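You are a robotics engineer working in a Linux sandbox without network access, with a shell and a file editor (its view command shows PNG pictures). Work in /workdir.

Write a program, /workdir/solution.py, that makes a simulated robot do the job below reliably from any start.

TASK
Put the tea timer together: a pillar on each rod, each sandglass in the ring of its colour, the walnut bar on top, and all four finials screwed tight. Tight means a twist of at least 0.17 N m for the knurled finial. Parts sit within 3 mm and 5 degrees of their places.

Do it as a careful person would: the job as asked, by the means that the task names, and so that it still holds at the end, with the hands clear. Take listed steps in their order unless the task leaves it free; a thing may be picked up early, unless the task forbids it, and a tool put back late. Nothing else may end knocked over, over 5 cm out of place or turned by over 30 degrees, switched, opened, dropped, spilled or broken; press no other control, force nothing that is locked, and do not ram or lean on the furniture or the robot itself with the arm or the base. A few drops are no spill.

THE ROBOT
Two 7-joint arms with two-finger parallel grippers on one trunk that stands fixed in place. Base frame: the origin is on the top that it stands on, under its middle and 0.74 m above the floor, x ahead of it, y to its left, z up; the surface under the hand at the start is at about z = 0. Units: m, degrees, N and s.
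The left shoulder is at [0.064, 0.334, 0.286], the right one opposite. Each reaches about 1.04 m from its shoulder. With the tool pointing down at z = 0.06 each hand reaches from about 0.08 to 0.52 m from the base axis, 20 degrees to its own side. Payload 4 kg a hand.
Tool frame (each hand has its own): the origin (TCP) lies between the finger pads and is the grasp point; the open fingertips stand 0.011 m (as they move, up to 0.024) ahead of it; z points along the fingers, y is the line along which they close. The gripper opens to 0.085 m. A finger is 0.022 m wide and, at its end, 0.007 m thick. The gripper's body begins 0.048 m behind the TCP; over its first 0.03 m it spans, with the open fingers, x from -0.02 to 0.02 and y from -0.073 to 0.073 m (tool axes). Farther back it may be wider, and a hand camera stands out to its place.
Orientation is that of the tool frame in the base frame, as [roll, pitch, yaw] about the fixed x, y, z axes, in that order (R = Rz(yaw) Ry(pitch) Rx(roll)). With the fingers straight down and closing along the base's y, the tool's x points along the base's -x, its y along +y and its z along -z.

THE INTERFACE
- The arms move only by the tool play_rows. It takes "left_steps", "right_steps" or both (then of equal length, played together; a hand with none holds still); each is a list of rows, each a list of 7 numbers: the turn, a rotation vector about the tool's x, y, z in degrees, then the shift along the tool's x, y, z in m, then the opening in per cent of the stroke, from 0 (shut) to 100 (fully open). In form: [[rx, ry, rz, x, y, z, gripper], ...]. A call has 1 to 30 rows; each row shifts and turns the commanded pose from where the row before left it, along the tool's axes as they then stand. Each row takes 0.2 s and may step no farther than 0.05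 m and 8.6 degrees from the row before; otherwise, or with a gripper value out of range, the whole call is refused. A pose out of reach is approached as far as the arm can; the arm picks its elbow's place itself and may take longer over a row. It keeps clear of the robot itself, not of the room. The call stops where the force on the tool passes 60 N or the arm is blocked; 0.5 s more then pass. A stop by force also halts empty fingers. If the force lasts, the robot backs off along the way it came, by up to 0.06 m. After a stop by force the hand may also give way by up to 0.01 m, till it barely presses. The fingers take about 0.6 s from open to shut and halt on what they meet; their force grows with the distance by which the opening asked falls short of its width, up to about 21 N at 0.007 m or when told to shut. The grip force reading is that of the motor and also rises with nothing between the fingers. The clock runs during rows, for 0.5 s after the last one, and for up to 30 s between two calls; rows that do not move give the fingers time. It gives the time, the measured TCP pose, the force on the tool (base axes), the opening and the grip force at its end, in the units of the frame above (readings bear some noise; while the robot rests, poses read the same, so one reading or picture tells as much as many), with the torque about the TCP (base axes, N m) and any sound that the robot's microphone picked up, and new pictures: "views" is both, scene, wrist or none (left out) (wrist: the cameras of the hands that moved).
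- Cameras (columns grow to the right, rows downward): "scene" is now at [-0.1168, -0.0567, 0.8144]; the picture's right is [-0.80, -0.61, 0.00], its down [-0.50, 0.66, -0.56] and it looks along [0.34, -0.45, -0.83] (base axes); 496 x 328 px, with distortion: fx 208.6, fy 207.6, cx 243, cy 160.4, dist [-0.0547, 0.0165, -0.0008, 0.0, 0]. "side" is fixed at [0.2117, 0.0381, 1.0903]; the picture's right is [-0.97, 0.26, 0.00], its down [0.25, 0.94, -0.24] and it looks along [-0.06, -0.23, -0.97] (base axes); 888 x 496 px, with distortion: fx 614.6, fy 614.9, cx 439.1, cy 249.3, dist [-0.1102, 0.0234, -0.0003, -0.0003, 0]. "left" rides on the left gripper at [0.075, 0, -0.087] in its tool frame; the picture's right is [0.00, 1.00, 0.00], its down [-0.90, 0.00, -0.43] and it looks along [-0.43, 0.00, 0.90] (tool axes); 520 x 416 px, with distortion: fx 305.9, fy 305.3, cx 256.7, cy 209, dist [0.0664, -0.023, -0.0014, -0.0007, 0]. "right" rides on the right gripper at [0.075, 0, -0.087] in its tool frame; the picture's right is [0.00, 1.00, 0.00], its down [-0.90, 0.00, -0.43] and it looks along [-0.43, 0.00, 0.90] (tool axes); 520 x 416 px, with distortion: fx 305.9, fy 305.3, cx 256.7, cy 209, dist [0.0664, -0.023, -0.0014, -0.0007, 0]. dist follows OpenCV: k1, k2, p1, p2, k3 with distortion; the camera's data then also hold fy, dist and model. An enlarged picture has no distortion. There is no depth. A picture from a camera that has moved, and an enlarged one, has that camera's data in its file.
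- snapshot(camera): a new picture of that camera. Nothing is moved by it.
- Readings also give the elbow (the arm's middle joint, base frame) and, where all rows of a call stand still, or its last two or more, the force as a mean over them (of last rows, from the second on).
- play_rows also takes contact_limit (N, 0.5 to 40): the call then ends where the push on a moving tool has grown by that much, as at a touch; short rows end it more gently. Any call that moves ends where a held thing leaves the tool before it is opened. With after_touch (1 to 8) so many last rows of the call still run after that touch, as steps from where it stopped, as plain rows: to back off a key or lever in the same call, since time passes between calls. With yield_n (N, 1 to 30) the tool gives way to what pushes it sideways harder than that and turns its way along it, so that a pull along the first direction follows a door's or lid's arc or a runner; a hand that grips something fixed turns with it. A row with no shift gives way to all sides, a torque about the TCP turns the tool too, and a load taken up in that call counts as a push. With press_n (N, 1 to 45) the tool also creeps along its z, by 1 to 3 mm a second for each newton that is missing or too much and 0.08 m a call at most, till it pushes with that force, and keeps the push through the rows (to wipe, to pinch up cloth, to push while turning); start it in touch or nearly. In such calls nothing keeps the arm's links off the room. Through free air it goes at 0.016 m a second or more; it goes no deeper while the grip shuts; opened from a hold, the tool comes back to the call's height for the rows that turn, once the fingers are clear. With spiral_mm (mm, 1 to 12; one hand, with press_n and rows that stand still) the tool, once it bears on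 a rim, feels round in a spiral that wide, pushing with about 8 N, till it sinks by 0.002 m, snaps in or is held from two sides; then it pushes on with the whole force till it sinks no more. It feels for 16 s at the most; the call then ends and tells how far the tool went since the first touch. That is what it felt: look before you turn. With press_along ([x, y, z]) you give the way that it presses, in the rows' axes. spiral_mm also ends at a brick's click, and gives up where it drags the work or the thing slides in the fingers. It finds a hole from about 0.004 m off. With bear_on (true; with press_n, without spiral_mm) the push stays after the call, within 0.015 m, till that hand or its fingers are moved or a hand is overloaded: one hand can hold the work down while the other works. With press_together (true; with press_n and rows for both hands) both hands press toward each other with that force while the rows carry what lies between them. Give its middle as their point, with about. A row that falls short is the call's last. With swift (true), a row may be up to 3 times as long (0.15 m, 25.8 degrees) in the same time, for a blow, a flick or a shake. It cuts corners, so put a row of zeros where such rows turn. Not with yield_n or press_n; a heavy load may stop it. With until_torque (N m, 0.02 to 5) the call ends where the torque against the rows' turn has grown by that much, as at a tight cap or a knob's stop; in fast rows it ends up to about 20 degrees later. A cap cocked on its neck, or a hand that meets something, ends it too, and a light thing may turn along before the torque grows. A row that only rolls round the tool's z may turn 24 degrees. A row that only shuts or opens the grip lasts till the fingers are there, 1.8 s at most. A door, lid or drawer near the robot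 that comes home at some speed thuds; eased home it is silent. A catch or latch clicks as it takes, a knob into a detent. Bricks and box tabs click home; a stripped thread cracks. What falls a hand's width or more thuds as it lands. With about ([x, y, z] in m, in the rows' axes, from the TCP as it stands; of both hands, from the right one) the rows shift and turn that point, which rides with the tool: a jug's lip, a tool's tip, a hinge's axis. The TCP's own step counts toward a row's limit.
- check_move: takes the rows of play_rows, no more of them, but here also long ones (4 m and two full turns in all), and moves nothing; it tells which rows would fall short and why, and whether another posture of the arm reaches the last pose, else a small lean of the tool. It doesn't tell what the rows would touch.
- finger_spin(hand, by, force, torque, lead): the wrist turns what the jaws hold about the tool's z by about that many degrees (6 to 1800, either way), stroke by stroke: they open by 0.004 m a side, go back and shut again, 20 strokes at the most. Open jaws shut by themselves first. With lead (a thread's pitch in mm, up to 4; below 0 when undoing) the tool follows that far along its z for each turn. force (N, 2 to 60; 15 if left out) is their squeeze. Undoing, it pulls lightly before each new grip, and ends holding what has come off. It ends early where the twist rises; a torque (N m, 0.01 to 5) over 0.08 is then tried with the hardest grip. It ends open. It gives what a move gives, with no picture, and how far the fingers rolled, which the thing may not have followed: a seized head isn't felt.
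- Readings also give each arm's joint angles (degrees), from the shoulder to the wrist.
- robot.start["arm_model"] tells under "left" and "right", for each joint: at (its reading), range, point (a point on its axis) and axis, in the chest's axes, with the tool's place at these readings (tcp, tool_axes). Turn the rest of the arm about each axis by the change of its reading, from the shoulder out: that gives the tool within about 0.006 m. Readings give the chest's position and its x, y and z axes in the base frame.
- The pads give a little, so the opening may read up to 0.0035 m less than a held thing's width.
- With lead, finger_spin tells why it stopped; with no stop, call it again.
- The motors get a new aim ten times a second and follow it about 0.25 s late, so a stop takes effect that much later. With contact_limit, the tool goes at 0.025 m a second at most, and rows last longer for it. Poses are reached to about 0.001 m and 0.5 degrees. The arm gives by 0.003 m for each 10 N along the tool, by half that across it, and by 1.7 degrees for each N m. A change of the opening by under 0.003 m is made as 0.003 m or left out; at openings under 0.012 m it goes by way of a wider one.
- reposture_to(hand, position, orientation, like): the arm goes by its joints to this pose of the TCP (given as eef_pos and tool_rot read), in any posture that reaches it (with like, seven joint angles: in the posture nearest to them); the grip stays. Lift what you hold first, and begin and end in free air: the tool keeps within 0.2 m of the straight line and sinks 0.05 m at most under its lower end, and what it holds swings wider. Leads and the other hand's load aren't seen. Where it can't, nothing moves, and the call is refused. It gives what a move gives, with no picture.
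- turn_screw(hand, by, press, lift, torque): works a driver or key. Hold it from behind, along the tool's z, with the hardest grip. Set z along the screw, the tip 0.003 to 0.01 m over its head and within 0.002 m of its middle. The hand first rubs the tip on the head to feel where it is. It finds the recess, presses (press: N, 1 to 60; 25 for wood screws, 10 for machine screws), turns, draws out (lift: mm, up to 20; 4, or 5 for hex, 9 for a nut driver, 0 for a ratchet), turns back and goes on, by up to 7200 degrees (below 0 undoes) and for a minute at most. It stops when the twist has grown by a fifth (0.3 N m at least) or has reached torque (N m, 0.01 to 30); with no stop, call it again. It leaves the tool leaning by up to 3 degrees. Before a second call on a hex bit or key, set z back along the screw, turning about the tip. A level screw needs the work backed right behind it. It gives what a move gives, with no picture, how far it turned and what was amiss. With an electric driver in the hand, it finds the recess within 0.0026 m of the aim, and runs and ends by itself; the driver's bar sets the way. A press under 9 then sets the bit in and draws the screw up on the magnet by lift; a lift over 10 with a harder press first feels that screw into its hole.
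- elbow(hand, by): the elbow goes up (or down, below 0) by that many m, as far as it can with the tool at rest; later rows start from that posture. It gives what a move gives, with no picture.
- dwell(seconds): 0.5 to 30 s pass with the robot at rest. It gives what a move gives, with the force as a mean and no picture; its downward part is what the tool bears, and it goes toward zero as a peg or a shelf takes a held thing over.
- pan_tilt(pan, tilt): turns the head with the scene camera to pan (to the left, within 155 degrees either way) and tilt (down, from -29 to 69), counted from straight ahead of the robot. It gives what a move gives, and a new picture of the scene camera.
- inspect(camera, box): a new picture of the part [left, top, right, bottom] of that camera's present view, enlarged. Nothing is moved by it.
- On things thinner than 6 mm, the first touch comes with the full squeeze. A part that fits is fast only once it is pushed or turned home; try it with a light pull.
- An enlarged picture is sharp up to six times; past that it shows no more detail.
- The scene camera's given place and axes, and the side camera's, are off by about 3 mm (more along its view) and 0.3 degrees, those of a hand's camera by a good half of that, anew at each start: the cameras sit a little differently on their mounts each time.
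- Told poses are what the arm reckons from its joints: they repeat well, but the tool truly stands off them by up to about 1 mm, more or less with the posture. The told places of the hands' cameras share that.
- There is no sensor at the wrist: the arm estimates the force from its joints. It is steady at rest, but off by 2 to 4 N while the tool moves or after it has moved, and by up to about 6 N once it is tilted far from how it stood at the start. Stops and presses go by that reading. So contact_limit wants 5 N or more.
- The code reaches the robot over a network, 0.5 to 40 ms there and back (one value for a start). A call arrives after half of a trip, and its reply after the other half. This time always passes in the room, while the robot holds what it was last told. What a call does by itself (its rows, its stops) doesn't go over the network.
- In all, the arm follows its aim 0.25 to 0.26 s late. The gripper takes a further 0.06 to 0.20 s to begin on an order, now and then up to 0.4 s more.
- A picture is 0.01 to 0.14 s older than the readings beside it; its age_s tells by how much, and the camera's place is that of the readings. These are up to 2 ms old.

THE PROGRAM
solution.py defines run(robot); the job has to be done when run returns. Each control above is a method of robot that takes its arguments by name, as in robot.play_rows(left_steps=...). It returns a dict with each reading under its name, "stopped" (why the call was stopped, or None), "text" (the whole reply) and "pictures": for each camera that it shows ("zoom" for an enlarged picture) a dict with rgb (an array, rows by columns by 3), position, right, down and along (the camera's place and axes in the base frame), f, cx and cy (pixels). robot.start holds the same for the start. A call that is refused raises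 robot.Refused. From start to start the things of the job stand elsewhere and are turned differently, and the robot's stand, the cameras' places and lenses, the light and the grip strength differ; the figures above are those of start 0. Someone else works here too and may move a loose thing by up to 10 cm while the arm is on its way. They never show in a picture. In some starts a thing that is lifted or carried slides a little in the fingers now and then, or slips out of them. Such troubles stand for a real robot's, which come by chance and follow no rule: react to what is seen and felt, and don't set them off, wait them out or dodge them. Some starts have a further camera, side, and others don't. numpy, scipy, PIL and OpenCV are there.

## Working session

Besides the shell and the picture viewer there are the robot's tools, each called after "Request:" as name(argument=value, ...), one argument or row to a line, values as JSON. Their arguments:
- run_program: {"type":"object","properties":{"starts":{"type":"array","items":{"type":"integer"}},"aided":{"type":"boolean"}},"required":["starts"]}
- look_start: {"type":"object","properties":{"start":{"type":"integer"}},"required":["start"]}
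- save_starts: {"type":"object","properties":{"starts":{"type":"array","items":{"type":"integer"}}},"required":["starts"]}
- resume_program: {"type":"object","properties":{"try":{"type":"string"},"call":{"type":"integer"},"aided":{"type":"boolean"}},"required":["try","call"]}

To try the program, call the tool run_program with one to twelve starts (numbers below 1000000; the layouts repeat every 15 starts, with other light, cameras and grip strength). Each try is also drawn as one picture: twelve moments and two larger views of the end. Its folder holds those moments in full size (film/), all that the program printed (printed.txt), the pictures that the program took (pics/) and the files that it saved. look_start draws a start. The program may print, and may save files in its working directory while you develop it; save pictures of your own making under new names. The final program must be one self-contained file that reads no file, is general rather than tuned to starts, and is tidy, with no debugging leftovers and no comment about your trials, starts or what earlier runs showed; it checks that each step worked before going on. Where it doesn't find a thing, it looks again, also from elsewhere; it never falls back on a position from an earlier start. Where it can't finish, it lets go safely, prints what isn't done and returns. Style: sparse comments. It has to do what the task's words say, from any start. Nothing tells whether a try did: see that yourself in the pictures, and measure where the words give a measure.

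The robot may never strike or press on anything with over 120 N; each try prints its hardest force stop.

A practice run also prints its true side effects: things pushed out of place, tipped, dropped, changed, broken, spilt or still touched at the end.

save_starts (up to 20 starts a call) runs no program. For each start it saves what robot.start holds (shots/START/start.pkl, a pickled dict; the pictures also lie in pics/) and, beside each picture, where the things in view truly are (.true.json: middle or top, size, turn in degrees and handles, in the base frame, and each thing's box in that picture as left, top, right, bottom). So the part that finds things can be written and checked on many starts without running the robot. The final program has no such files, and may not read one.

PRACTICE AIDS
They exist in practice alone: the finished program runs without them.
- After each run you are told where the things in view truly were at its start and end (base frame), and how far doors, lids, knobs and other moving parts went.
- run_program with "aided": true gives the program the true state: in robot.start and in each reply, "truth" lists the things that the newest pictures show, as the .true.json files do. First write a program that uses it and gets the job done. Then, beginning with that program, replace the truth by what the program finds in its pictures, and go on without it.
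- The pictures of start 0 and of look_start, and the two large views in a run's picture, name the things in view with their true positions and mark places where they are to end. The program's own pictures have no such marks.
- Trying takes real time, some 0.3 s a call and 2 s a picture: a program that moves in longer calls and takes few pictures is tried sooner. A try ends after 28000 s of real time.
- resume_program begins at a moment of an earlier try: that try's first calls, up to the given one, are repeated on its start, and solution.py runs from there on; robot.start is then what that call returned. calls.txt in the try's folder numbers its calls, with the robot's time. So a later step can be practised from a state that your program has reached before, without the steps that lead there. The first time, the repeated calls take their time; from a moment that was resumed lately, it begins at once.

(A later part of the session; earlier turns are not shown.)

Request:
run_program(
  starts=[180,181,182,183,184,185,186,187,188,189,191,193],
)

```text
start 180: the program ran to its end; ended at 1200 s after 703 calls; force stops 0; side effects: none; picture: runs/035_start180/film.png
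truly, at the start (base frame, m): brass pillar middle [0.069, -0.222, 0.055], turned -41.0 degrees; brass pillar middle [0.108, -0.178, 0.055], turned -41.0 degrees; brass pillar middle [0.146, -0.135, 0.055], turned -41.0 degrees; brass pillar middle [0.184, -0.091, 0.055], turned -41.0 degrees; green sandglass middle [0.135, -0.03, 0.048], turned -67.0 degrees; yellow sandglass middle [-0.08, -0.229, 0.048], turned -60.0 degrees; red sandglass middle [0.03, -0.125, 0.048], turned -44.0 degrees; walnut top bar middle [0.482, -0.443, 0.021], turned -53.0 degrees; knurled finial middle [0.33, -0.534, 0.013], turned -64.0 degrees; knurled finial middle [0.437, -0.581, 0.013], turned -29.0 degrees; knurled finial middle [0.266, -0.465, 0.013], turned -46.0 degrees; knurled finial middle [0.306, -0.594, 0.013], turned -58.0 degrees; bar rest middle [0.482, -0.443, 0.007], turned -53.0 degrees; marble timer base middle [0.251, -0.308, 0.067], turned -45.0 degrees; pillar holder middle [0.127, -0.157, 0.016], turned -41.0 degrees
truly, at the end (base frame, m): brass pillar middle [0.273, -0.329, 0.066], turned -64.0 degrees; brass pillar middle [0.189, -0.244, 0.066], turned -70.0 degrees; brass pillar middle [0.315, -0.372, 0.066], turned -117.0 degrees; brass pillar middle [0.23, -0.286, 0.066], turned -42.0 degrees; green sandglass middle [0.209, -0.265, 0.065], turned -37.0 degrees; yellow sandglass middle [0.251, -0.308, 0.065], turned 30.0 degrees; red sandglass middle [0.293, -0.35, 0.065], turned -146.0 degrees; walnut top bar middle [0.252, -0.308, 0.116], turned -46.0 degrees; knurled finial middle [0.273, -0.329, 0.135], turned -110.0 degrees; knurled finial middle [0.315, -0.372, 0.135], turned -7.0 degrees; knurled finial middle [0.189, -0.243, 0.135], turned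 -13.0 degrees; knurled finial middle [0.231, -0.286, 0.135], turned -30.0 degrees; marble timer base middle [0.252, -0.308, 0.067], turned -45.0 degrees; pillar holder middle [0.127, -0.157, 0.016], turned -41.0 degrees; bar rest middle [0.482, -0.443, 0.007], turned -53.0 degrees
The tea timer is put together.

start 181: the program ran to its end; ended at 1235 s after 730 calls; force stops 0; side effects: none; picture: runs/035_start181/film.png
truly, at the start (base frame, m): brass pillar middle [0.087, 0.185, 0.055], turned -90.0 degrees; brass pillar middle [0.145, 0.185, 0.055], turned -90.0 degrees; brass pillar middle [0.203, 0.185, 0.055], turned -90.0 degrees; brass pillar middle [0.261, 0.185, 0.055], turned -90.0 degrees; green sandglass middle [0.141, 0.377, 0.048], turned -95.0 degrees; yellow sandglass middle [0.014, 0.196, 0.048], turned -106.0 degrees; red sandglass middle [0.219, 0.341, 0.048], turned -82.0 degrees; walnut top bar middle [0.313, -0.286, 0.021], turned -92.0 degrees; knurled finial middle [-0.023, -0.102, 0.013], turned -72.0 degrees; knurled finial middle [0.01, -0.25, 0.013], turned -108.0 degrees; knurled finial middle [0.169, -0.198, 0.013], turned -84.0 degrees; knurled finial middle [0.246, -0.142, 0.013], turned -127.0 degrees; teak slat middle [0.335, 0.655, 0.021], turned -90.0 degrees; marble timer base middle [0.16, 0.005, 0.067], turned -90.0 degrees; teak slat middle [0.26, 0.655, 0.021], turned -90.0 degrees; pillar holder middle [0.174, 0.185, 0.016], turned -90.0 degrees
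truly, at the end (base frame, m): brass pillar middle [0.161, -0.084, 0.066], turned 8.0 degrees; brass pillar middle [0.159, 0.097, 0.066], turned -75.0 degrees; brass pillar middle [0.161, -0.023, 0.066], turned -75.0 degrees; brass pillar middle [0.16, 0.036, 0.066], turned -82.0 degrees; green sandglass middle [0.16, 0.067, 0.065], turned 128.0 degrees; yellow sandglass middle [0.16, 0.007, 0.065], turned 104.0 degrees; red sandglass middle [0.161, -0.054, 0.065], turned 65.0 degrees; walnut top bar middle [0.16, 0.006, 0.116], turned -89.0 degrees; knurled finial middle [0.16, 0.037, 0.135], turned -113.0 degrees; knurled finial middle [0.159, 0.097, 0.135], turned 74.0 degrees; knurled finial middle [0.161, -0.023, 0.135], turned -135.0 degrees; knurled finial middle [0.162, -0.083, 0.135], turned 166.0 degrees; pillar holder middle [0.174, 0.185, 0.016], turned -90.0 degrees; marble timer base middle [0.16, 0.007, 0.067], turned -89.0 degrees; copper pipe middle [0.11, 0.525, 0.108], turned -90.0 degrees
The tea timer is put together.

start 182: the program ran to its end; ended at 1269 s after 763 calls; force stops 0; side effects: none; picture: runs/035_start182/film.png
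truly, at the start (base frame, m): brass pillar middle [0.078, -0.186, 0.055], turned -42.0 degrees; brass pillar middle [0.117, -0.143, 0.055], turned -42.0 degrees; brass pillar middle [0.156, -0.1, 0.055], turned -42.0 degrees; brass pillar middle [0.194, -0.057, 0.055], turned -42.0 degrees; green sandglass middle [0.129, 0.037, 0.048], turned -17.0 degrees; yellow sandglass middle [-0.009, -0.278, 0.048], turned -16.0 degrees; red sandglass middle [0.067, -0.062, 0.048], turned -56.0 degrees; walnut top bar middle [0.48, -0.426, 0.021], turned -62.0 degrees; knurled finial middle [0.297, -0.477, 0.013], turned -77.0 degrees; knurled finial middle [0.458, -0.562, 0.013], turned -45.0 degrees; knurled finial middle [0.331, -0.539, 0.013], turned -20.0 degrees; knurled finial middle [0.262, -0.518, 0.013], turned -46.0 degrees; bar rest middle [0.48, -0.426, 0.007], turned -62.0 degrees; pillar holder middle [0.136, -0.122, 0.016], turned -42.0 degrees; marble timer base middle [0.251, -0.308, 0.067], turned -45.0 degrees
truly, at the end (base frame, m): brass pillar middle [0.272, -0.329, 0.066], turned -80.0 degrees; brass pillar middle [0.23, -0.286, 0.066], turned -42.0 degrees; brass pillar middle [0.314, -0.371, 0.066], turned -118.0 degrees; brass pillar middle [0.188, -0.243, 0.066], turned -90.0 degrees; green sandglass middle [0.209, -0.265, 0.065], turned -11.0 degrees; yellow sandglass middle [0.251, -0.308, 0.065], turned 168.0 degrees; red sandglass middle [0.293, -0.35, 0.065], turned 168.0 degrees; walnut top bar middle [0.25, -0.307, 0.116], turned -46.0 degrees; knurled finial middle [0.272, -0.328, 0.135], turned -121.0 degrees; knurled finial middle [0.314, -0.371, 0.135], turned -41.0 degrees; knurled finial middle [0.23, -0.286, 0.135], turned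 6.0 degrees; knurled finial middle [0.188, -0.243, 0.135], turned 1.0 degrees; marble timer base middle [0.251, -0.307, 0.067], turned -45.0 degrees; pillar holder middle [0.136, -0.122, 0.016], turned -42.0 degrees; bar rest middle [0.48, -0.426, 0.007], turned -62.0 degrees; copper pipe middle [-0.152, 0.025, 0.108], turned -45.0 degrees
The tea timer is put together.

start 183: the program ran to its end; ended at 1255 s after 746 calls; force stops 0; side effects: none; picture: runs/035_start183/film.png
truly, at the start (base frame, m): brass pillar middle [0.064, -0.192, 0.055], turned -50.0 degrees; brass pillar middle [0.108, -0.155, 0.055], turned -50.0 degrees; brass pillar middle [0.153, -0.118, 0.055], turned -50.0 degrees; brass pillar middle [0.198, -0.081, 0.055], turned -50.0 degrees; green sandglass middle [0.172, 0.019, 0.048], turned -40.0 degrees; yellow sandglass middle [0.002, -0.155, 0.048], turned -61.0 degrees; red sandglass middle [0.066, -0.094, 0.048], turned -24.0 degrees; walnut top bar middle [0.514, -0.344, 0.021], turned -81.0 degrees; knurled finial middle [0.225, -0.52, 0.013], turned -56.0 degrees; knurled finial middle [0.316, -0.63, 0.013], turned -78.0 degrees; knurled finial middle [0.312, -0.465, 0.013], turned -44.0 degrees; knurled finial middle [0.396, -0.529, 0.013], turned -37.0 degrees; bar rest middle [0.514, -0.344, 0.007], turned -81.0 degrees; pillar holder middle [0.131, -0.136, 0.016], turned -50.0 degrees; marble timer base middle [0.251, -0.308, 0.067], turned -45.0 degrees
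truly, at the end (base frame, m): brass pillar middle [0.188, -0.245, 0.066], turned -127.0 degrees; brass pillar middle [0.23, -0.287, 0.066], turned -100.0 degrees; brass pillar middle [0.273, -0.33, 0.066], turned -118.0 degrees; brass pillar middle [0.315, -0.372, 0.066], turned -103.0 degrees; green sandglass middle [0.21, -0.266, 0.065], turned -11.0 degrees; yellow sandglass middle [0.251, -0.308, 0.065], turned -17.0 degrees; red sandglass middle [0.294, -0.351, 0.065], turned -144.0 degrees; walnut top bar middle [0.251, -0.309, 0.116], turned -45.0 degrees; knurled finial middle [0.188, -0.244, 0.135], turned -53.0 degrees; knurled finial middle [0.315, -0.372, 0.135], turned -36.0 degrees; knurled finial middle [0.273, -0.33, 0.135], turned -48.0 degrees; knurled finial middle [0.23, -0.287, 0.135], turned -20.0 degrees; marble timer base middle [0.251, -0.308, 0.067], turned -45.0 degrees; pillar holder middle [0.131, -0.136, 0.016], turned -50.0 degrees; bar rest middle [0.514, -0.344, 0.007], turned -81.0 degrees; copper pipe middle [-0.152, 0.025, 0.108], turned -45.0 degrees
The tea timer is put together.

start 184: the program ran to its end; ended at 1189 s after 721 calls; force stops 0; side effects: none; picture: runs/035_start184/film.png
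truly, at the start (base frame, m): brass pillar middle [0.078, -0.148, 0.055], turned -46.0 degrees; brass pillar middle [0.119, -0.107, 0.055], turned -46.0 degrees; brass pillar middle [0.161, -0.067, 0.055], turned -46.0 degrees; brass pillar middle [0.202, -0.026, 0.055], turned -46.0 degrees; green sandglass middle [0.099, 0.002, 0.048], turned -61.0 degrees; yellow sandglass middle [-0.022, -0.198, 0.048], turned -59.0 degrees; red sandglass middle [0.05, -0.221, 0.048], turned -17.0 degrees; walnut top bar middle [0.468, -0.348, 0.021], turned -62.0 degrees; knurled finial middle [0.221, -0.54, 0.013], turned -38.0 degrees; knurled finial middle [0.47, -0.547, 0.013], turned -54.0 degrees; knurled finial middle [0.363, -0.464, 0.013], turned -34.0 degrees; knurled finial middle [0.322, -0.556, 0.013], turned -70.0 degrees; bar rest middle [0.468, -0.348, 0.007], turned -62.0 degrees; marble timer base middle [0.251, -0.308, 0.067], turned -45.0 degrees
truly, at the end (base frame, m): brass pillar middle [0.189, -0.244, 0.066], turned 89.0 degrees; brass pillar middle [0.272, -0.33, 0.066], turned -121.0 degrees; brass pillar middle [0.231, -0.287, 0.066], turned -46.0 degrees; brass pillar middle [0.315, -0.372, 0.066], turned -113.0 degrees; green sandglass middle [0.21, -0.265, 0.065], turned -99.0 degrees; yellow sandglass middle [0.252, -0.308, 0.065], turned 0.0 degrees; red sandglass middle [0.295, -0.351, 0.065], turned -159.0 degrees; walnut top bar middle [0.251, -0.309, 0.116], turned -45.0 degrees; knurled finial middle [0.188, -0.244, 0.135], turned 31.0 degrees; knurled finial middle [0.315, -0.372, 0.135], turned -87.0 degrees; knurled finial middle [0.273, -0.329, 0.135], turned -38.0 degrees; knurled finial middle [0.231, -0.287, 0.135], turned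 -81.0 degrees; marble timer base middle [0.252, -0.308, 0.067], turned -45.0 degrees; pillar holder middle [0.14, -0.087, 0.016], turned -46.0 degrees; bar rest middle [0.468, -0.348, 0.007], turned -62.0 degrees; copper pipe middle [-0.152, 0.025, 0.108], turned -45.0 degrees
The tea timer is put together.

start 185: the program ran to its end; ended at 1368 s after 759 calls; force stops 0; side effects: none; picture: runs/035_start185/film.png
truly, at the start (base frame, m): brass pillar middle [0.136, -0.147, 0.055], turned -48.0 degrees; brass pillar middle [0.179, -0.108, 0.055], turned -48.0 degrees; brass pillar middle [0.222, -0.069, 0.055], turned -48.0 degrees; brass pillar middle [0.265, -0.03, 0.055], turned -48.0 degrees; green sandglass middle [0.043, -0.142, 0.048], turned -55.0 degrees; yellow sandglass middle [0.084, -0.219, 0.048], turned -61.0 degrees; red sandglass middle [0.093, -0.071, 0.048], turned -17.0 degrees; walnut top bar middle [0.524, -0.337, 0.021], turned -62.0 degrees; knurled finial middle [0.325, -0.543, 0.013], turned -53.0 degrees; knurled finial middle [0.396, -0.578, 0.013], turned -16.0 degrees; knurled finial middle [0.347, -0.468, 0.013], turned -9.0 degrees; knurled finial middle [0.441, -0.456, 0.013], turned -29.0 degrees; bar rest middle [0.524, -0.337, 0.007], turned -62.0 degrees; pillar holder middle [0.2, -0.088, 0.016], turned -48.0 degrees
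truly, at the end (base frame, m): brass pillar middle [0.188, -0.244, 0.066], turned 33.0 degrees; brass pillar middle [0.273, -0.329, 0.066], turned -109.0 degrees; brass pillar middle [0.23, -0.286, 0.066], turned -49.0 degrees; brass pillar middle [0.315, -0.372, 0.066], turned -124.0 degrees; green sandglass middle [0.21, -0.265, 0.065], turned 34.0 degrees; yellow sandglass middle [0.251, -0.308, 0.065], turned 12.0 degrees; red sandglass middle [0.294, -0.351, 0.065], turned -145.0 degrees; walnut top bar middle [0.251, -0.309, 0.116], turned -45.0 degrees; knurled finial middle [0.273, -0.329, 0.135], turned -55.0 degrees; knurled finial middle [0.315, -0.372, 0.135], turned -55.0 degrees; knurled finial middle [0.188, -0.244, 0.135], turned 12.0 degrees; knurled finial middle [0.23, -0.287, 0.135], turned -31.0 degrees; marble timer base middle [0.252, -0.308, 0.067], turned -45.0 degrees; pillar holder middle [0.2, -0.088, 0.016], turned -48.0 degrees; bar rest middle [0.523, -0.337, 0.007], turned -62.0 degrees
The tea timer is put together.

start 186: the program ran to its end; ended at 1370 s after 752 calls; force stops 0; side effects: none; picture: runs/035_start186/film.png
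truly, at the start (base frame, m): brass pillar middle [0.083, -0.186, 0.055], turned -41.0 degrees; brass pillar middle [0.121, -0.143, 0.055], turned -41.0 degrees; brass pillar middle [0.16, -0.099, 0.055], turned -41.0 degrees; brass pillar middle [0.198, -0.056, 0.055], turned -41.0 degrees; green sandglass middle [0.101, -0.027, 0.048], turned -38.0 degrees; yellow sandglass middle [-0.094, -0.178, 0.048], turned -79.0 degrees; red sandglass middle [0.033, -0.084, 0.048], turned -18.0 degrees; walnut top bar middle [0.526, -0.37, 0.021], turned -55.0 degrees; knurled finial middle [0.281, -0.563, 0.013], turned -80.0 degrees; knurled finial middle [0.245, -0.524, 0.013], turned -54.0 degrees; knurled finial middle [0.275, -0.467, 0.013], turned -76.0 degrees; knurled finial middle [0.406, -0.435, 0.013], turned -77.0 degrees; bar rest middle [0.526, -0.37, 0.007], turned -55.0 degrees; marble timer base middle [0.251, -0.308, 0.067], turned -45.0 degrees; pillar holder middle [0.141, -0.121, 0.016], turned -41.0 degrees
truly, at the end (base frame, m): brass pillar middle [0.272, -0.33, 0.066], turned 41.0 degrees; brass pillar middle [0.189, -0.245, 0.066], turned 38.0 degrees; brass pillar middle [0.23, -0.287, 0.066], turned -42.0 degrees; brass pillar middle [0.315, -0.372, 0.066], turned -117.0 degrees; green sandglass middle [0.209, -0.266, 0.065], turned -68.0 degrees; yellow sandglass middle [0.251, -0.308, 0.065], turned 25.0 degrees; red sandglass middle [0.293, -0.351, 0.065], turned -173.0 degrees; walnut top bar middle [0.252, -0.308, 0.116], turned -46.0 degrees; knurled finial middle [0.315, -0.372, 0.135], turned -92.0 degrees; knurled finial middle [0.273, -0.329, 0.135], turned -40.0 degrees; knurled finial middle [0.188, -0.244, 0.135], turned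 -27.0 degrees; knurled finial middle [0.23, -0.287, 0.135], turned -79.0 degrees; marble timer base middle [0.252, -0.308, 0.067], turned -45.0 degrees; pillar holder middle [0.141, -0.121, 0.016], turned -41.0 degrees; bar rest middle [0.525, -0.371, 0.007], turned -55.0 degrees; copper pipe middle [-0.152, 0.025, 0.108], turned -45.0 degrees
The tea timer is put together.

start 187: the program ran to its end; ended at 1354 s after 777 calls; force stops 0; side effects: none; picture: runs/035_start187/film.png
truly, at the start (base frame, m): brass pillar middle [0.12, -0.192, 0.055], turned -27.0 degrees; brass pillar middle [0.146, -0.14, 0.055], turned -27.0 degrees; brass pillar middle [0.173, -0.089, 0.055], turned -27.0 degrees; brass pillar middle [0.199, -0.037, 0.055], turned -27.0 degrees; green sandglass middle [0.086, 0.021, 0.048], turned -12.0 degrees; yellow sandglass middle [-0.02, -0.21, 0.048], turned -17.0 degrees; red sandglass middle [0.029, -0.091, 0.048], turned -73.0 degrees; walnut top bar middle [0.502, -0.33, 0.021], turned -8.0 degrees; knurled finial middle [0.194, -0.483, 0.013], turned -62.0 degrees; knurled finial middle [0.303, -0.598, 0.013], turned -60.0 degrees; knurled finial middle [0.365, -0.45, 0.013], turned -19.0 degrees; knurled finial middle [0.252, -0.545, 0.013], turned -50.0 degrees; pillar holder middle [0.16, -0.115, 0.016], turned -27.0 degrees; marble timer base middle [0.251, -0.308, 0.067], turned -45.0 degrees; bar rest middle [0.502, -0.33, 0.007], turned -8.0 degrees
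truly, at the end (base frame, m): brass pillar middle [0.188, -0.243, 0.066], turned -65.0 degrees; brass pillar middle [0.272, -0.327, 0.066], turned -76.0 degrees; brass pillar middle [0.231, -0.285, 0.066], turned -23.0 degrees; brass pillar middle [0.314, -0.371, 0.066], turned -107.0 degrees; green sandglass middle [0.21, -0.264, 0.065], turned -65.0 degrees; yellow sandglass middle [0.252, -0.307, 0.065], turned 43.0 degrees; red sandglass middle [0.293, -0.349, 0.065], turned 119.0 degrees; walnut top bar middle [0.252, -0.307, 0.116], turned -46.0 degrees; knurled finial middle [0.188, -0.242, 0.135], turned -13.0 degrees; knurled finial middle [0.23, -0.285, 0.135], turned -26.0 degrees; knurled finial middle [0.314, -0.371, 0.135], turned -65.0 degrees; knurled finial middle [0.272, -0.328, 0.135], turned -77.0 degrees; marble timer base middle [0.251, -0.307, 0.067], turned -46.0 degrees; pillar holder middle [0.16, -0.115, 0.016], turned -27.0 degrees; bar rest middle [0.502, -0.33, 0.007], turned -8.0 degrees; copper pipe middle [-0.152, 0.025, 0.108], turned -45.0 degrees
The tea timer is put together.

start 188: the program ran to its end; ended at 1173 s after 721 calls; force stops 0; side effects: none; picture: runs/035_start188/film.png
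truly, at the start (base frame, m): brass pillar middle [0.078, 0.195, 0.055], turned -91.0 degrees; brass pillar middle [0.136, 0.193, 0.055], turned -91.0 degrees; brass pillar middle [0.194, 0.192, 0.055], turned -91.0 degrees; brass pillar middle [0.252, 0.19, 0.055], turned -91.0 degrees; green sandglass middle [0.335, 0.291, 0.048], turned -72.0 degrees; yellow sandglass middle [-0.009, 0.286, 0.048], turned -104.0 degrees; red sandglass middle [0.175, 0.334, 0.048], turned -107.0 degrees; walnut top bar middle [0.236, -0.26, 0.021], turned -88.0 degrees; knurled finial middle [-0.027, -0.114, 0.013], turned -96.0 degrees; knurled finial middle [0.007, -0.196, 0.013], turned -117.0 degrees; knurled finial middle [0.084, -0.163, 0.013], turned -54.0 degrees; knurled finial middle [0.132, -0.167, 0.013], turned -81.0 degrees; marble timer base middle [0.16, 0.005, 0.067], turned -90.0 degrees; pillar holder middle [0.165, 0.193, 0.016], turned -91.0 degrees; copper pipe middle [0.11, 0.525, 0.108], turned -90.0 degrees; teak slat middle [0.335, 0.655, 0.021], turned -90.0 degrees
truly, at the end (base frame, m): brass pillar middle [0.161, -0.083, 0.066], turned 28.0 degrees; brass pillar middle [0.162, 0.037, 0.066], turned 6.0 degrees; brass pillar middle [0.161, 0.098, 0.066], turned -77.0 degrees; brass pillar middle [0.16, -0.022, 0.066], turned -85.0 degrees; green sandglass middle [0.162, 0.067, 0.065], turned -151.0 degrees; yellow sandglass middle [0.16, 0.008, 0.065], turned -30.0 degrees; red sandglass middle [0.161, -0.052, 0.065], turned 5.0 degrees; walnut top bar middle [0.161, 0.007, 0.116], turned -91.0 degrees; knurled finial middle [0.161, 0.037, 0.135], turned -138.0 degrees; knurled finial middle [0.16, -0.083, 0.135], turned -122.0 degrees; knurled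 finial middle [0.161, -0.023, 0.135], turned -124.0 degrees; knurled finial middle [0.161, 0.097, 0.135], turned -112.0 degrees; marble timer base middle [0.161, 0.007, 0.067], turned -90.0 degrees; bar rest middle [0.236, -0.26, 0.007], turned -88.0 degrees; pillar holder middle [0.165, 0.193, 0.016], turned -91.0 degrees
The tea timer is put together.

start 189: the program ran to its end; ended at 1240 s after 727 calls; force stops 0; side effects: none; picture: runs/035_start189/film.png
truly, at the start (base frame, m): brass pillar middle [0.06, 0.16, 0.055], turned -94.0 degrees; brass pillar middle [0.118, 0.155, 0.055], turned -94.0 degrees; brass pillar middle [0.176, 0.151, 0.055], turned -94.0 degrees; brass pillar middle [0.234, 0.146, 0.055], turned -94.0 degrees; green sandglass middle [0.308, 0.173, 0.048], turned -63.0 degrees; yellow sandglass middle [0.035, 0.248, 0.048], turned -118.0 degrees; red sandglass middle [0.194, 0.269, 0.048], turned -64.0 degrees; walnut top bar middle [0.292, -0.303, 0.021], turned -88.0 degrees; knurled finial middle [0.065, -0.189, 0.013], turned -88.0 degrees; knurled finial middle [0.02, -0.259, 0.013], turned -101.0 degrees; knurled finial middle [0.124, -0.265, 0.013], turned -54.0 degrees; knurled finial middle [0.068, -0.254, 0.013], turned -76.0 degrees; teak slat middle [0.335, 0.555, 0.021], turned -90.0 degrees; teak slat middle [0.26, 0.555, 0.021], turned -90.0 degrees; bar rest middle [0.292, -0.303, 0.007], turned -88.0 degrees; slat rest middle [0.26, 0.555, 0.007], turned -90.0 degrees
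truly, at the end (base frame, m): brass pillar middle [0.162, -0.063, 0.066], turned -65.0 degrees; brass pillar middle [0.163, -0.003, 0.066], turned -80.0 degrees; brass pillar middle [0.161, -0.123, 0.066], turned -109.0 degrees; brass pillar middle [0.16, -0.183, 0.066], turned -117.0 degrees; green sandglass middle [0.162, -0.034, 0.065], turned -124.0 degrees; yellow sandglass middle [0.161, -0.092, 0.065], turned 76.0 degrees; red sandglass middle [0.161, -0.152, 0.065], turned -5.0 degrees; walnut top bar middle [0.161, -0.094, 0.116], turned -91.0 degrees; knurled finial middle [0.162, -0.003, 0.135], turned 13.0 degrees; knurled finial middle [0.162, -0.063, 0.135], turned 3.0 degrees; knurled finial middle [0.161, -0.183, 0.135], turned 56.0 degrees; knurled finial middle [0.161, -0.123, 0.135], turned 121.0 degrees; marble timer base middle [0.162, -0.093, 0.067], turned -91.0 degrees; bar rest middle [0.293, -0.303, 0.007], turned -88.0 degrees; pillar holder middle [0.147, 0.153, 0.016], turned -94.0 degrees
The tea timer is put together.

start 191: the program ran to its end; ended at 1200 s after 714 calls; force stops 0; side effects: none; picture: runs/035_start191/film.png
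truly, at the start (base frame, m): brass pillar middle [0.079, 0.191, 0.055], turned -89.0 degrees; brass pillar middle [0.137, 0.192, 0.055], turned -89.0 degrees; brass pillar middle [0.195, 0.193, 0.055], turned -89.0 degrees; brass pillar middle [0.253, 0.194, 0.055], turned -89.0 degrees; green sandglass middle [0.314, 0.26, 0.048], turned -91.0 degrees; yellow sandglass middle [0.187, 0.328, 0.048], turned -73.0 degrees; red sandglass middle [0.242, 0.283, 0.048], turned -91.0 degrees; walnut top bar middle [0.276, -0.225, 0.021], turned -104.0 degrees; knurled finial middle [0.02, -0.116, 0.013], turned -61.0 degrees; knurled finial middle [0.048, -0.186, 0.013], turned -63.0 degrees; knurled finial middle [0.152, -0.165, 0.013], turned -114.0 degrees; knurled finial middle [0.17, -0.313, 0.013], turned -76.0 degrees; marble timer base middle [0.16, 0.005, 0.067], turned -90.0 degrees; pillar holder middle [0.166, 0.193, 0.016], turned -89.0 degrees; copper pipe middle [0.11, 0.525, 0.108], turned -90.0 degrees; teak slat middle [0.335, 0.655, 0.021], turned -90.0 degrees
truly, at the end (base frame, m): brass pillar middle [0.164, -0.083, 0.066], turned 25.0 degrees; brass pillar middle [0.16, 0.038, 0.066], turned 2.0 degrees; brass pillar middle [0.16, 0.097, 0.066], turned -81.0 degrees; brass pillar middle [0.163, -0.022, 0.066], turned -73.0 degrees; green sandglass middle [0.16, 0.068, 0.065], turned -75.0 degrees; yellow sandglass middle [0.161, 0.008, 0.065], turned 40.0 degrees; red sandglass middle [0.163, -0.052, 0.065], turned -83.0 degrees; walnut top bar middle [0.161, 0.008, 0.116], turned -88.0 degrees; knurled finial middle [0.162, -0.022, 0.135], turned -62.0 degrees; knurled finial middle [0.161, 0.038, 0.135], turned 23.0 degrees; knurled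 finial middle [0.163, -0.082, 0.135], turned -143.0 degrees; knurled finial middle [0.159, 0.098, 0.135], turned 141.0 degrees; marble timer base middle [0.161, 0.008, 0.067], turned -89.0 degrees; pillar holder middle [0.166, 0.193, 0.016], turned -89.0 degrees; bar rest middle [0.276, -0.225, 0.007], turned -104.0 degrees; copper pipe middle [0.11, 0.525, 0.108], turned -90.0 degrees
The tea timer is put together.

start 193: the program ran to its end; ended at 1151 s after 705 calls; force stops 0; side effects: none; picture: runs/035_start193/film.png
truly, at the start (base frame, m): brass pillar middle [0.049, 0.179, 0.055], turned -93.0 degrees; brass pillar middle [0.107, 0.176, 0.055], turned -93.0 degrees; brass pillar middle [0.165, 0.173, 0.055], turned -93.0 degrees; brass pillar middle [0.223, 0.171, 0.055], turned -93.0 degrees; green sandglass middle [0.221, 0.288, 0.048], turned -86.0 degrees; yellow sandglass middle [0.147, 0.255, 0.048], turned -53.0 degrees; red sandglass middle [0.209, 0.353, 0.048], turned -77.0 degrees; walnut top bar middle [0.192, -0.272, 0.021], turned -87.0 degrees; knurled finial middle [-0.013, -0.166, 0.013], turned -71.0 degrees; knurled finial middle [0.067, -0.24, 0.013], turned -113.0 degrees; knurled finial middle [-0.014, -0.101, 0.013], turned -97.0 degrees; knurled finial middle [0.115, -0.259, 0.013], turned -96.0 degrees; teak slat middle [0.335, 0.655, 0.021], turned -90.0 degrees; teak slat middle [0.26, 0.655, 0.021], turned -90.0 degrees; slat rest middle [0.26, 0.655, 0.007], turned -90.0 degrees; marble timer base middle [0.16, 0.005, 0.067], turned -90.0 degrees
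truly, at the end (base frame, m): brass pillar middle [0.156, -0.023, 0.066], turned 108.0 degrees; brass pillar middle [0.158, 0.097, 0.067], turned -64.0 degrees; brass pillar middle [0.157, 0.036, 0.066], turned -79.0 degrees; brass pillar middle [0.155, -0.083, 0.066], turned -79.0 degrees; green sandglass middle [0.159, 0.066, 0.065], turned -102.0 degrees; yellow sandglass middle [0.157, 0.006, 0.065], turned 65.0 degrees; red sandglass middle [0.156, -0.054, 0.065], turned -167.0 degrees; walnut top bar middle [0.157, 0.006, 0.116], turned -91.0 degrees; knurled finial middle [0.158, 0.036, 0.135], turned -18.0 degrees; knurled finial middle [0.157, -0.024, 0.135], turned 90.0 degrees; knurled finial middle [0.159, 0.096, 0.135], turned -114.0 degrees; knurled finial middle [0.156, -0.084, 0.135], turned 147.0 degrees; marble timer base middle [0.157, 0.006, 0.067], turned -91.0 degrees; bar rest middle [0.192, -0.272, 0.007], turned -87.0 degrees; pillar holder middle [0.136, 0.175, 0.016], turned -93.0 degrees
The tea timer is put together.
```

```bash
cd /workdir && cmp solution.py solution_035.py && echo same && wc -l solution.py && ls runs | grep '^035' && for d in runs/035_start*; do echo "== $d"; ls $d | tr '\n' ' '; echo; wc -l < $d/calls.txt; cat $d/printed.txt | head -10; grep -ic "left the tool\|leaves the tool\|thud" $d/calls.txt; done
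```

```text
same
2216 solution.py
035_start180
035_start181
035_start182
035_start183
035_start184
035_start185
035_start186
035_start187
035_start188
035_start189
035_start191
035_start193
== runs/035_start180
calls.txt film film.png pics printed.txt solution.py 
703
The tea timer is put together.
0
== runs/035_start181
calls.txt film film.png pics printed.txt solution.py 
729
The tea timer is put together.
0
== runs/035_start182
calls.txt film film.png pics printed.txt solution.py 
763
The tea timer is put together.
0
== runs/035_start183
calls.txt film film.png pics printed.txt solution.py 
746
The tea timer is put together.
0
== runs/035_start184
calls.txt film film.png pics printed.txt solution.py 
721
The tea timer is put together.
0
== runs/035_start185
calls.txt film film.png pics printed.txt solution.py 
759
The tea timer is put together.
0
== runs/035_start186
calls.txt film film.png pics printed.txt solution.py 
752
The tea timer is put together.
0
== runs/035_start187
calls.txt film film.png pics printed.txt solution.py 
777
The tea timer is put together.
0
== runs/035_start188
calls.txt film film.png pics printed.txt solution.py 
721
The tea timer is put together.
0
== runs/035_start189
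calls.txt film film.png pics printed.txt solution.py 
727
The tea timer is put together.
0
== runs/035_start191
calls.txt film film.png pics printed.txt solution.py 
714
The tea timer is put together.
0
== runs/035_start193
calls.txt film film.png pics printed.txt solution.py 
705
The tea timer is put together.
0
```

```bash
cd /workdir && grep -n "open(\|pickle\|truth\|imwrite\|\.save(\|np\.load\|import " solution.py | head -30; echo ---; grep -n "print(" solution.py; echo ---; grep -n "#" solution.py | head -80
```

```text
2:from contextlib import suppress
3:from dataclasses import dataclass, replace
4:from functools import cache
5:from itertools import combinations, islice
7:import cv2
8:import numpy as np
9:from scipy import ndimage
10:from scipy.optimize import linear_sum_assignment
11:from scipy.spatial import KDTree
12:from scipy.spatial.transform import Rotation
---
2171:                    print(f"A finial is as tight as the fingers can turn it; its twist was felt up to {torque} N m.")
2212:        print("Stopped:", trouble)
2216:    print("Not done: " + ", ".join(job.undone()) if job.undone() else "The tea timer is put together.")
---
16:# The parts' measures in m. A part's frame lies in the middle of its foot, with z along its axis.
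148:# ---------------------------------------------------------------- bodies and kinematics
299:# ---------------------------------------------------------------- planning
669:# ---------------------------------------------------------------- driving the robot
901:# ---------------------------------------------------------------- pictures
903:# The least and greatest hue in degrees, and the saturations at which a colour begins and is full.
1019:# ---------------------------------------------------------------- fitting edges
1185:# ---------------------------------------------------------------- finding things
1325:# ---------------------------------------------------------------- keeping track of things
1732:            # A sure find may lie past the table's known outline, or where another kind of part was.
1777:# ---------------------------------------------------------------- the job
```

```bash
cd /workdir && head -5 runs/035_start180/calls.txt | cut -c1-300; echo; sed -n 2095,2216p solution.py
```

```text
1 0.1 s snapshot
2 12.3 s snapshot
3 12.3 s inspect
4 12.4 s inspect
5 12.4 s inspect

            drive.glide(arm, [over])
            drive.settle(arm, over)
            if self.lower(arm, end) < (SEATED if mouth else 0.004 * (1 + attempt)):
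                return
            if attempt and mouth:
                drive.feel_in(arm)
                if self.lower(arm, end) < SEATED:
                    return
        raise Trouble(f"the {thing.name} would not go into its place", thing)

    def lower(self, arm, end):
        """Goes straight down by touch; returns how far above its seat the held thing is then seen to be."""
        drive, left = self.drive, np.inf
        for _ in range(6):
            drive.follow(arm, [shifted(drive.aim[arm], ((end() - drive.aim[arm])[2, 3] - 0.005) * UP)], 0.003, touch=6)
            before, left = left, -drive.miss(arm, end())[2]
            if left < SEATED or before - left < 0.001:
                break
        self.eyes.gauge(arm)
        return -drive.miss(arm, end())[2]

    def confirm(self, slots, view=None):
        """Checks in pictures that the parts are in their places; those that are not are struck off."""
        eyes, tried = self.eyes, []
        while slots and len(tried) < 3:
            view = view or eyes.look_at(np.mean([slot.thing.middle for slot in slots], 0), tried)
            if not view:
                break
            eyes.track(view, self.base)
            slots, tried, view = [slot for slot in slots if not eyes.shows(view, slot.thing)], tried + [view.eye], None
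        for slot in slots:
            self.drive.lose(slot.thing)
            slot.thing, slot.done = None, False
        if slots:
            raise Trouble(f"the {slots[0].name} is not in its place")

    def check_unfixed(self):
        """The sandglasses can be knocked over until the bar is on, and a finial can fall until it is screwed on."""
        self.confirm([slot for slot in self.slots
                      if slot.thing and (not slot.done or slot.kind == "glass" and not self.base.colour)])

    def screw(self, slot):
        """Runs a finial down its rod, one stroke of the wrist at a time, and tightens it."""
        drive, finial = self.drive, slot.thing
        options = [(arm, *self.space.wrenches(arm, finial)) for arm in self.space.arms]
        costs = [stop.cost + np.linalg.norm(drive.miss(arm, stop.poses[0])) for arm, stop, _ in options]
        arm, stop, stroke = options[np.argmin(costs)]
        if not np.isfinite(stop.cost):
            raise Trouble("no hand can turn the finial")
        drive.grip(arm, open_gap("finial"))
        planned = finial.at
        self.approach(arm, stop)
        if not self.eyes.track(self.eyes.snapshot(arm.name), self.base):
            self.space.refused.append((arm, stop.poses[0]))
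            raise Trouble("the base is not seen where it was")
        if np.linalg.norm(finial.at - planned) > 0.004:
            return
        pose = shifted(stop.poses[-1], finial.at - planned)
        drive.glide(arm, [pose])
        drive.settle(arm, pose)
        pose = shifted(drive.aim[arm], (FINIAL_SEAT - finial.at[2]) * UP)
        while (thread := finial.at[2] - FINIAL_SEAT) > 0.0001:
            drive.wind(arm, shifted(pose, thread * UP), stroke)
            finial.pose = shifted(finial.pose, -min(PITCH * stroke / (2 * np.pi), thread) * UP)
        self.tighten(arm, pose, stroke)
        drive.follow(arm, [shifted(drive.aim[arm], 0.05 * UP)])
        slot.done = True

    def tighten(self, arm, pose, stroke):
        """Twists until the torque is felt, then on with the fingertips holding the bar down to ease it tighter."""
        for torque in TORQUES:
            is_felt = any(self.drive.twist(arm, pose, stroke, torque) for _ in range(int(7 / stroke) + 1))
            for _ in range(1 if is_felt else 2):
                self.drive.wind(arm, pose, stroke, dip=0.0035)
            if is_felt:
                if torque < TIGHT:
                    print(f"A finial is as tight as the fingers can turn it; its twist was felt up to {torque} N m.")
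                return
        raise Trouble("a finial does not get tight")

    def let_go(self):
        """Sets down whatever is held and takes the hands up out of the things."""
        drive = self.drive
        for arm in self.space.arms:
            if arm not in drive.held and drive.opening[arm] == 0:
                drive.grip(arm, drive.gap(arm) + 0.012)
            drive.rise(arm)
        for arm, (thing, _) in list(drive.held.items()):
            for spot in self.eyes.ground.clearings(thing, thing.at, 20):
                if arm in drive.held:
                    with suppress(Trouble):
                        self.put(arm, None, spot)
            if arm in drive.held:
                raise Trouble(f"the {thing.name} could not be set down")

    def take_stock(self):
        self.let_go()
        self.eyes.search()
        self.adopt()
        self.check_unfixed()

    def recover(self, trouble):
        self.let_go()
        if trouble.suspect in self.space.things and not self.drive.held:
            self.drive.lose(trouble.suspect)
        if self.drive.mishap is not None or not isinstance(trouble, Blocked):
            self.take_stock()

    def undone(self):
        return [slot.name for slot in self.slots if not slot.done]


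def run(robot):
    job = Job(robot)
    try:
        job.assemble()
    except Trouble as trouble:
        print("Stopped:", trouble)
    finally:
        with suppress(Trouble):
            job.let_go()
    print("Not done: " + ", ".join(job.undone()) if job.undone() else "The tea timer is put together.")
```

View /workdir/runs/035_start187/film.png

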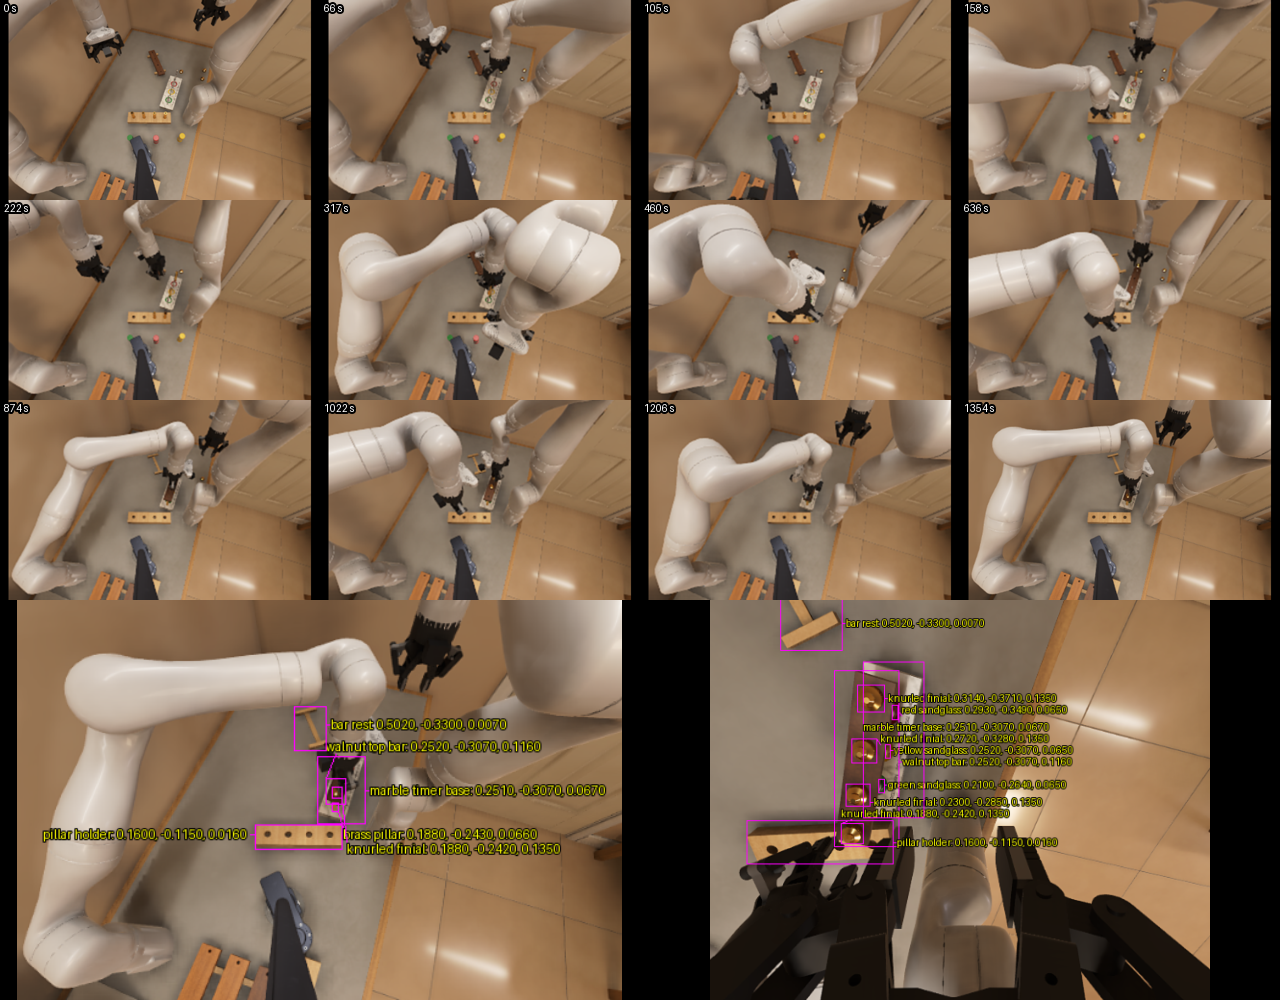

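```bash
cd /workdir && for d in runs/035_start*; do echo "== $d"; awk '{print $4}' $d/calls.txt | sort | uniq -c | tr '\n' ' '; echo; echo -n "scene/side pics: "; ls $d/pics | grep -E 'scene|side' | grep png | tr '\n' ' '; echo; ls $d/pics | grep -c png; done
```

```text
== runs/035_start180
     28 check_move       5 finger_spin      57 inspect     471 play_rows      68 reposture_to      74 snapshot 
scene/side pics: 000_scene.png 000_side.png 001_side.png 002_scene.png 
135
== runs/035_start181
     28 check_move       5 finger_spin      60 inspect     479 play_rows      79 reposture_to      78 snapshot 
scene/side pics: 000_scene.png 000_side.png 001_side.png 002_scene.png 
142
== runs/035_start182
     31 check_move       5 finger_spin      67 inspect     478 play_rows      96 reposture_to      86 snapshot 
scene/side pics: 000_scene.png 000_side.png 001_side.png 002_scene.png 062_side.png 063_scene.png 
157
== runs/035_start183
     30 check_move       5 finger_spin      67 inspect     476 play_rows      83 reposture_to      85 snapshot 
scene/side pics: 000_scene.png 000_side.png 001_side.png 002_scene.png 662_side.png 663_scene.png 
156
== runs/035_start184
     29 check_move       5 finger_spin      57 inspect     468 play_rows      85 reposture_to      77 snapshot 
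scene/side pics: 000_scene.png 000_side.png 001_side.png 002_scene.png 
138
== runs/035_start185
     29 check_move       9 finger_spin      57 inspect     500 play_rows      87 reposture_to      77 snapshot 
scene/side pics: 000_scene.png 000_side.png 001_side.png 002_scene.png 
138
== runs/035_start186
     28 check_move       9 finger_spin      57 inspect     488 play_rows      94 reposture_to      76 snapshot 
scene/side pics: 000_scene.png 000_side.png 001_side.png 002_scene.png 
137
== runs/035_start187
     29 check_move       5 finger_spin      75 inspect     481 play_rows      97 reposture_to      90 snapshot 
scene/side pics: 000_scene.png 000_side.png 001_side.png 002_scene.png 103_side.png 104_scene.png 143_side.png 144_scene.png 
169
== runs/035_start188
     29 check_move       4 finger_spin      59 inspect     477 play_rows      76 reposture_to      76 snapshot 
scene/side pics: 000_scene.png 000_side.png 001_side.png 002_scene.png 
139
== runs/035_start189
     31 check_move       5 finger_spin      57 inspect     475 play_rows      80 reposture_to      79 snapshot 
scene/side pics: 000_scene.png 000_side.png 001_side.png 002_scene.png 
140
== runs/035_start191
     30 check_move       4 finger_spin      59 inspect     463 play_rows      79 reposture_to      79 snapshot 
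scene/side pics: 000_scene.png 000_side.png 001_side.png 002_scene.png 
142
== runs/035_start193
     28 check_move       4 finger_spin      59 inspect     470 play_rows      69 reposture_to      75 snapshot 
scene/side pics: 000_scene.png 000_side.png 001_side.png 002_scene.png 
138
```

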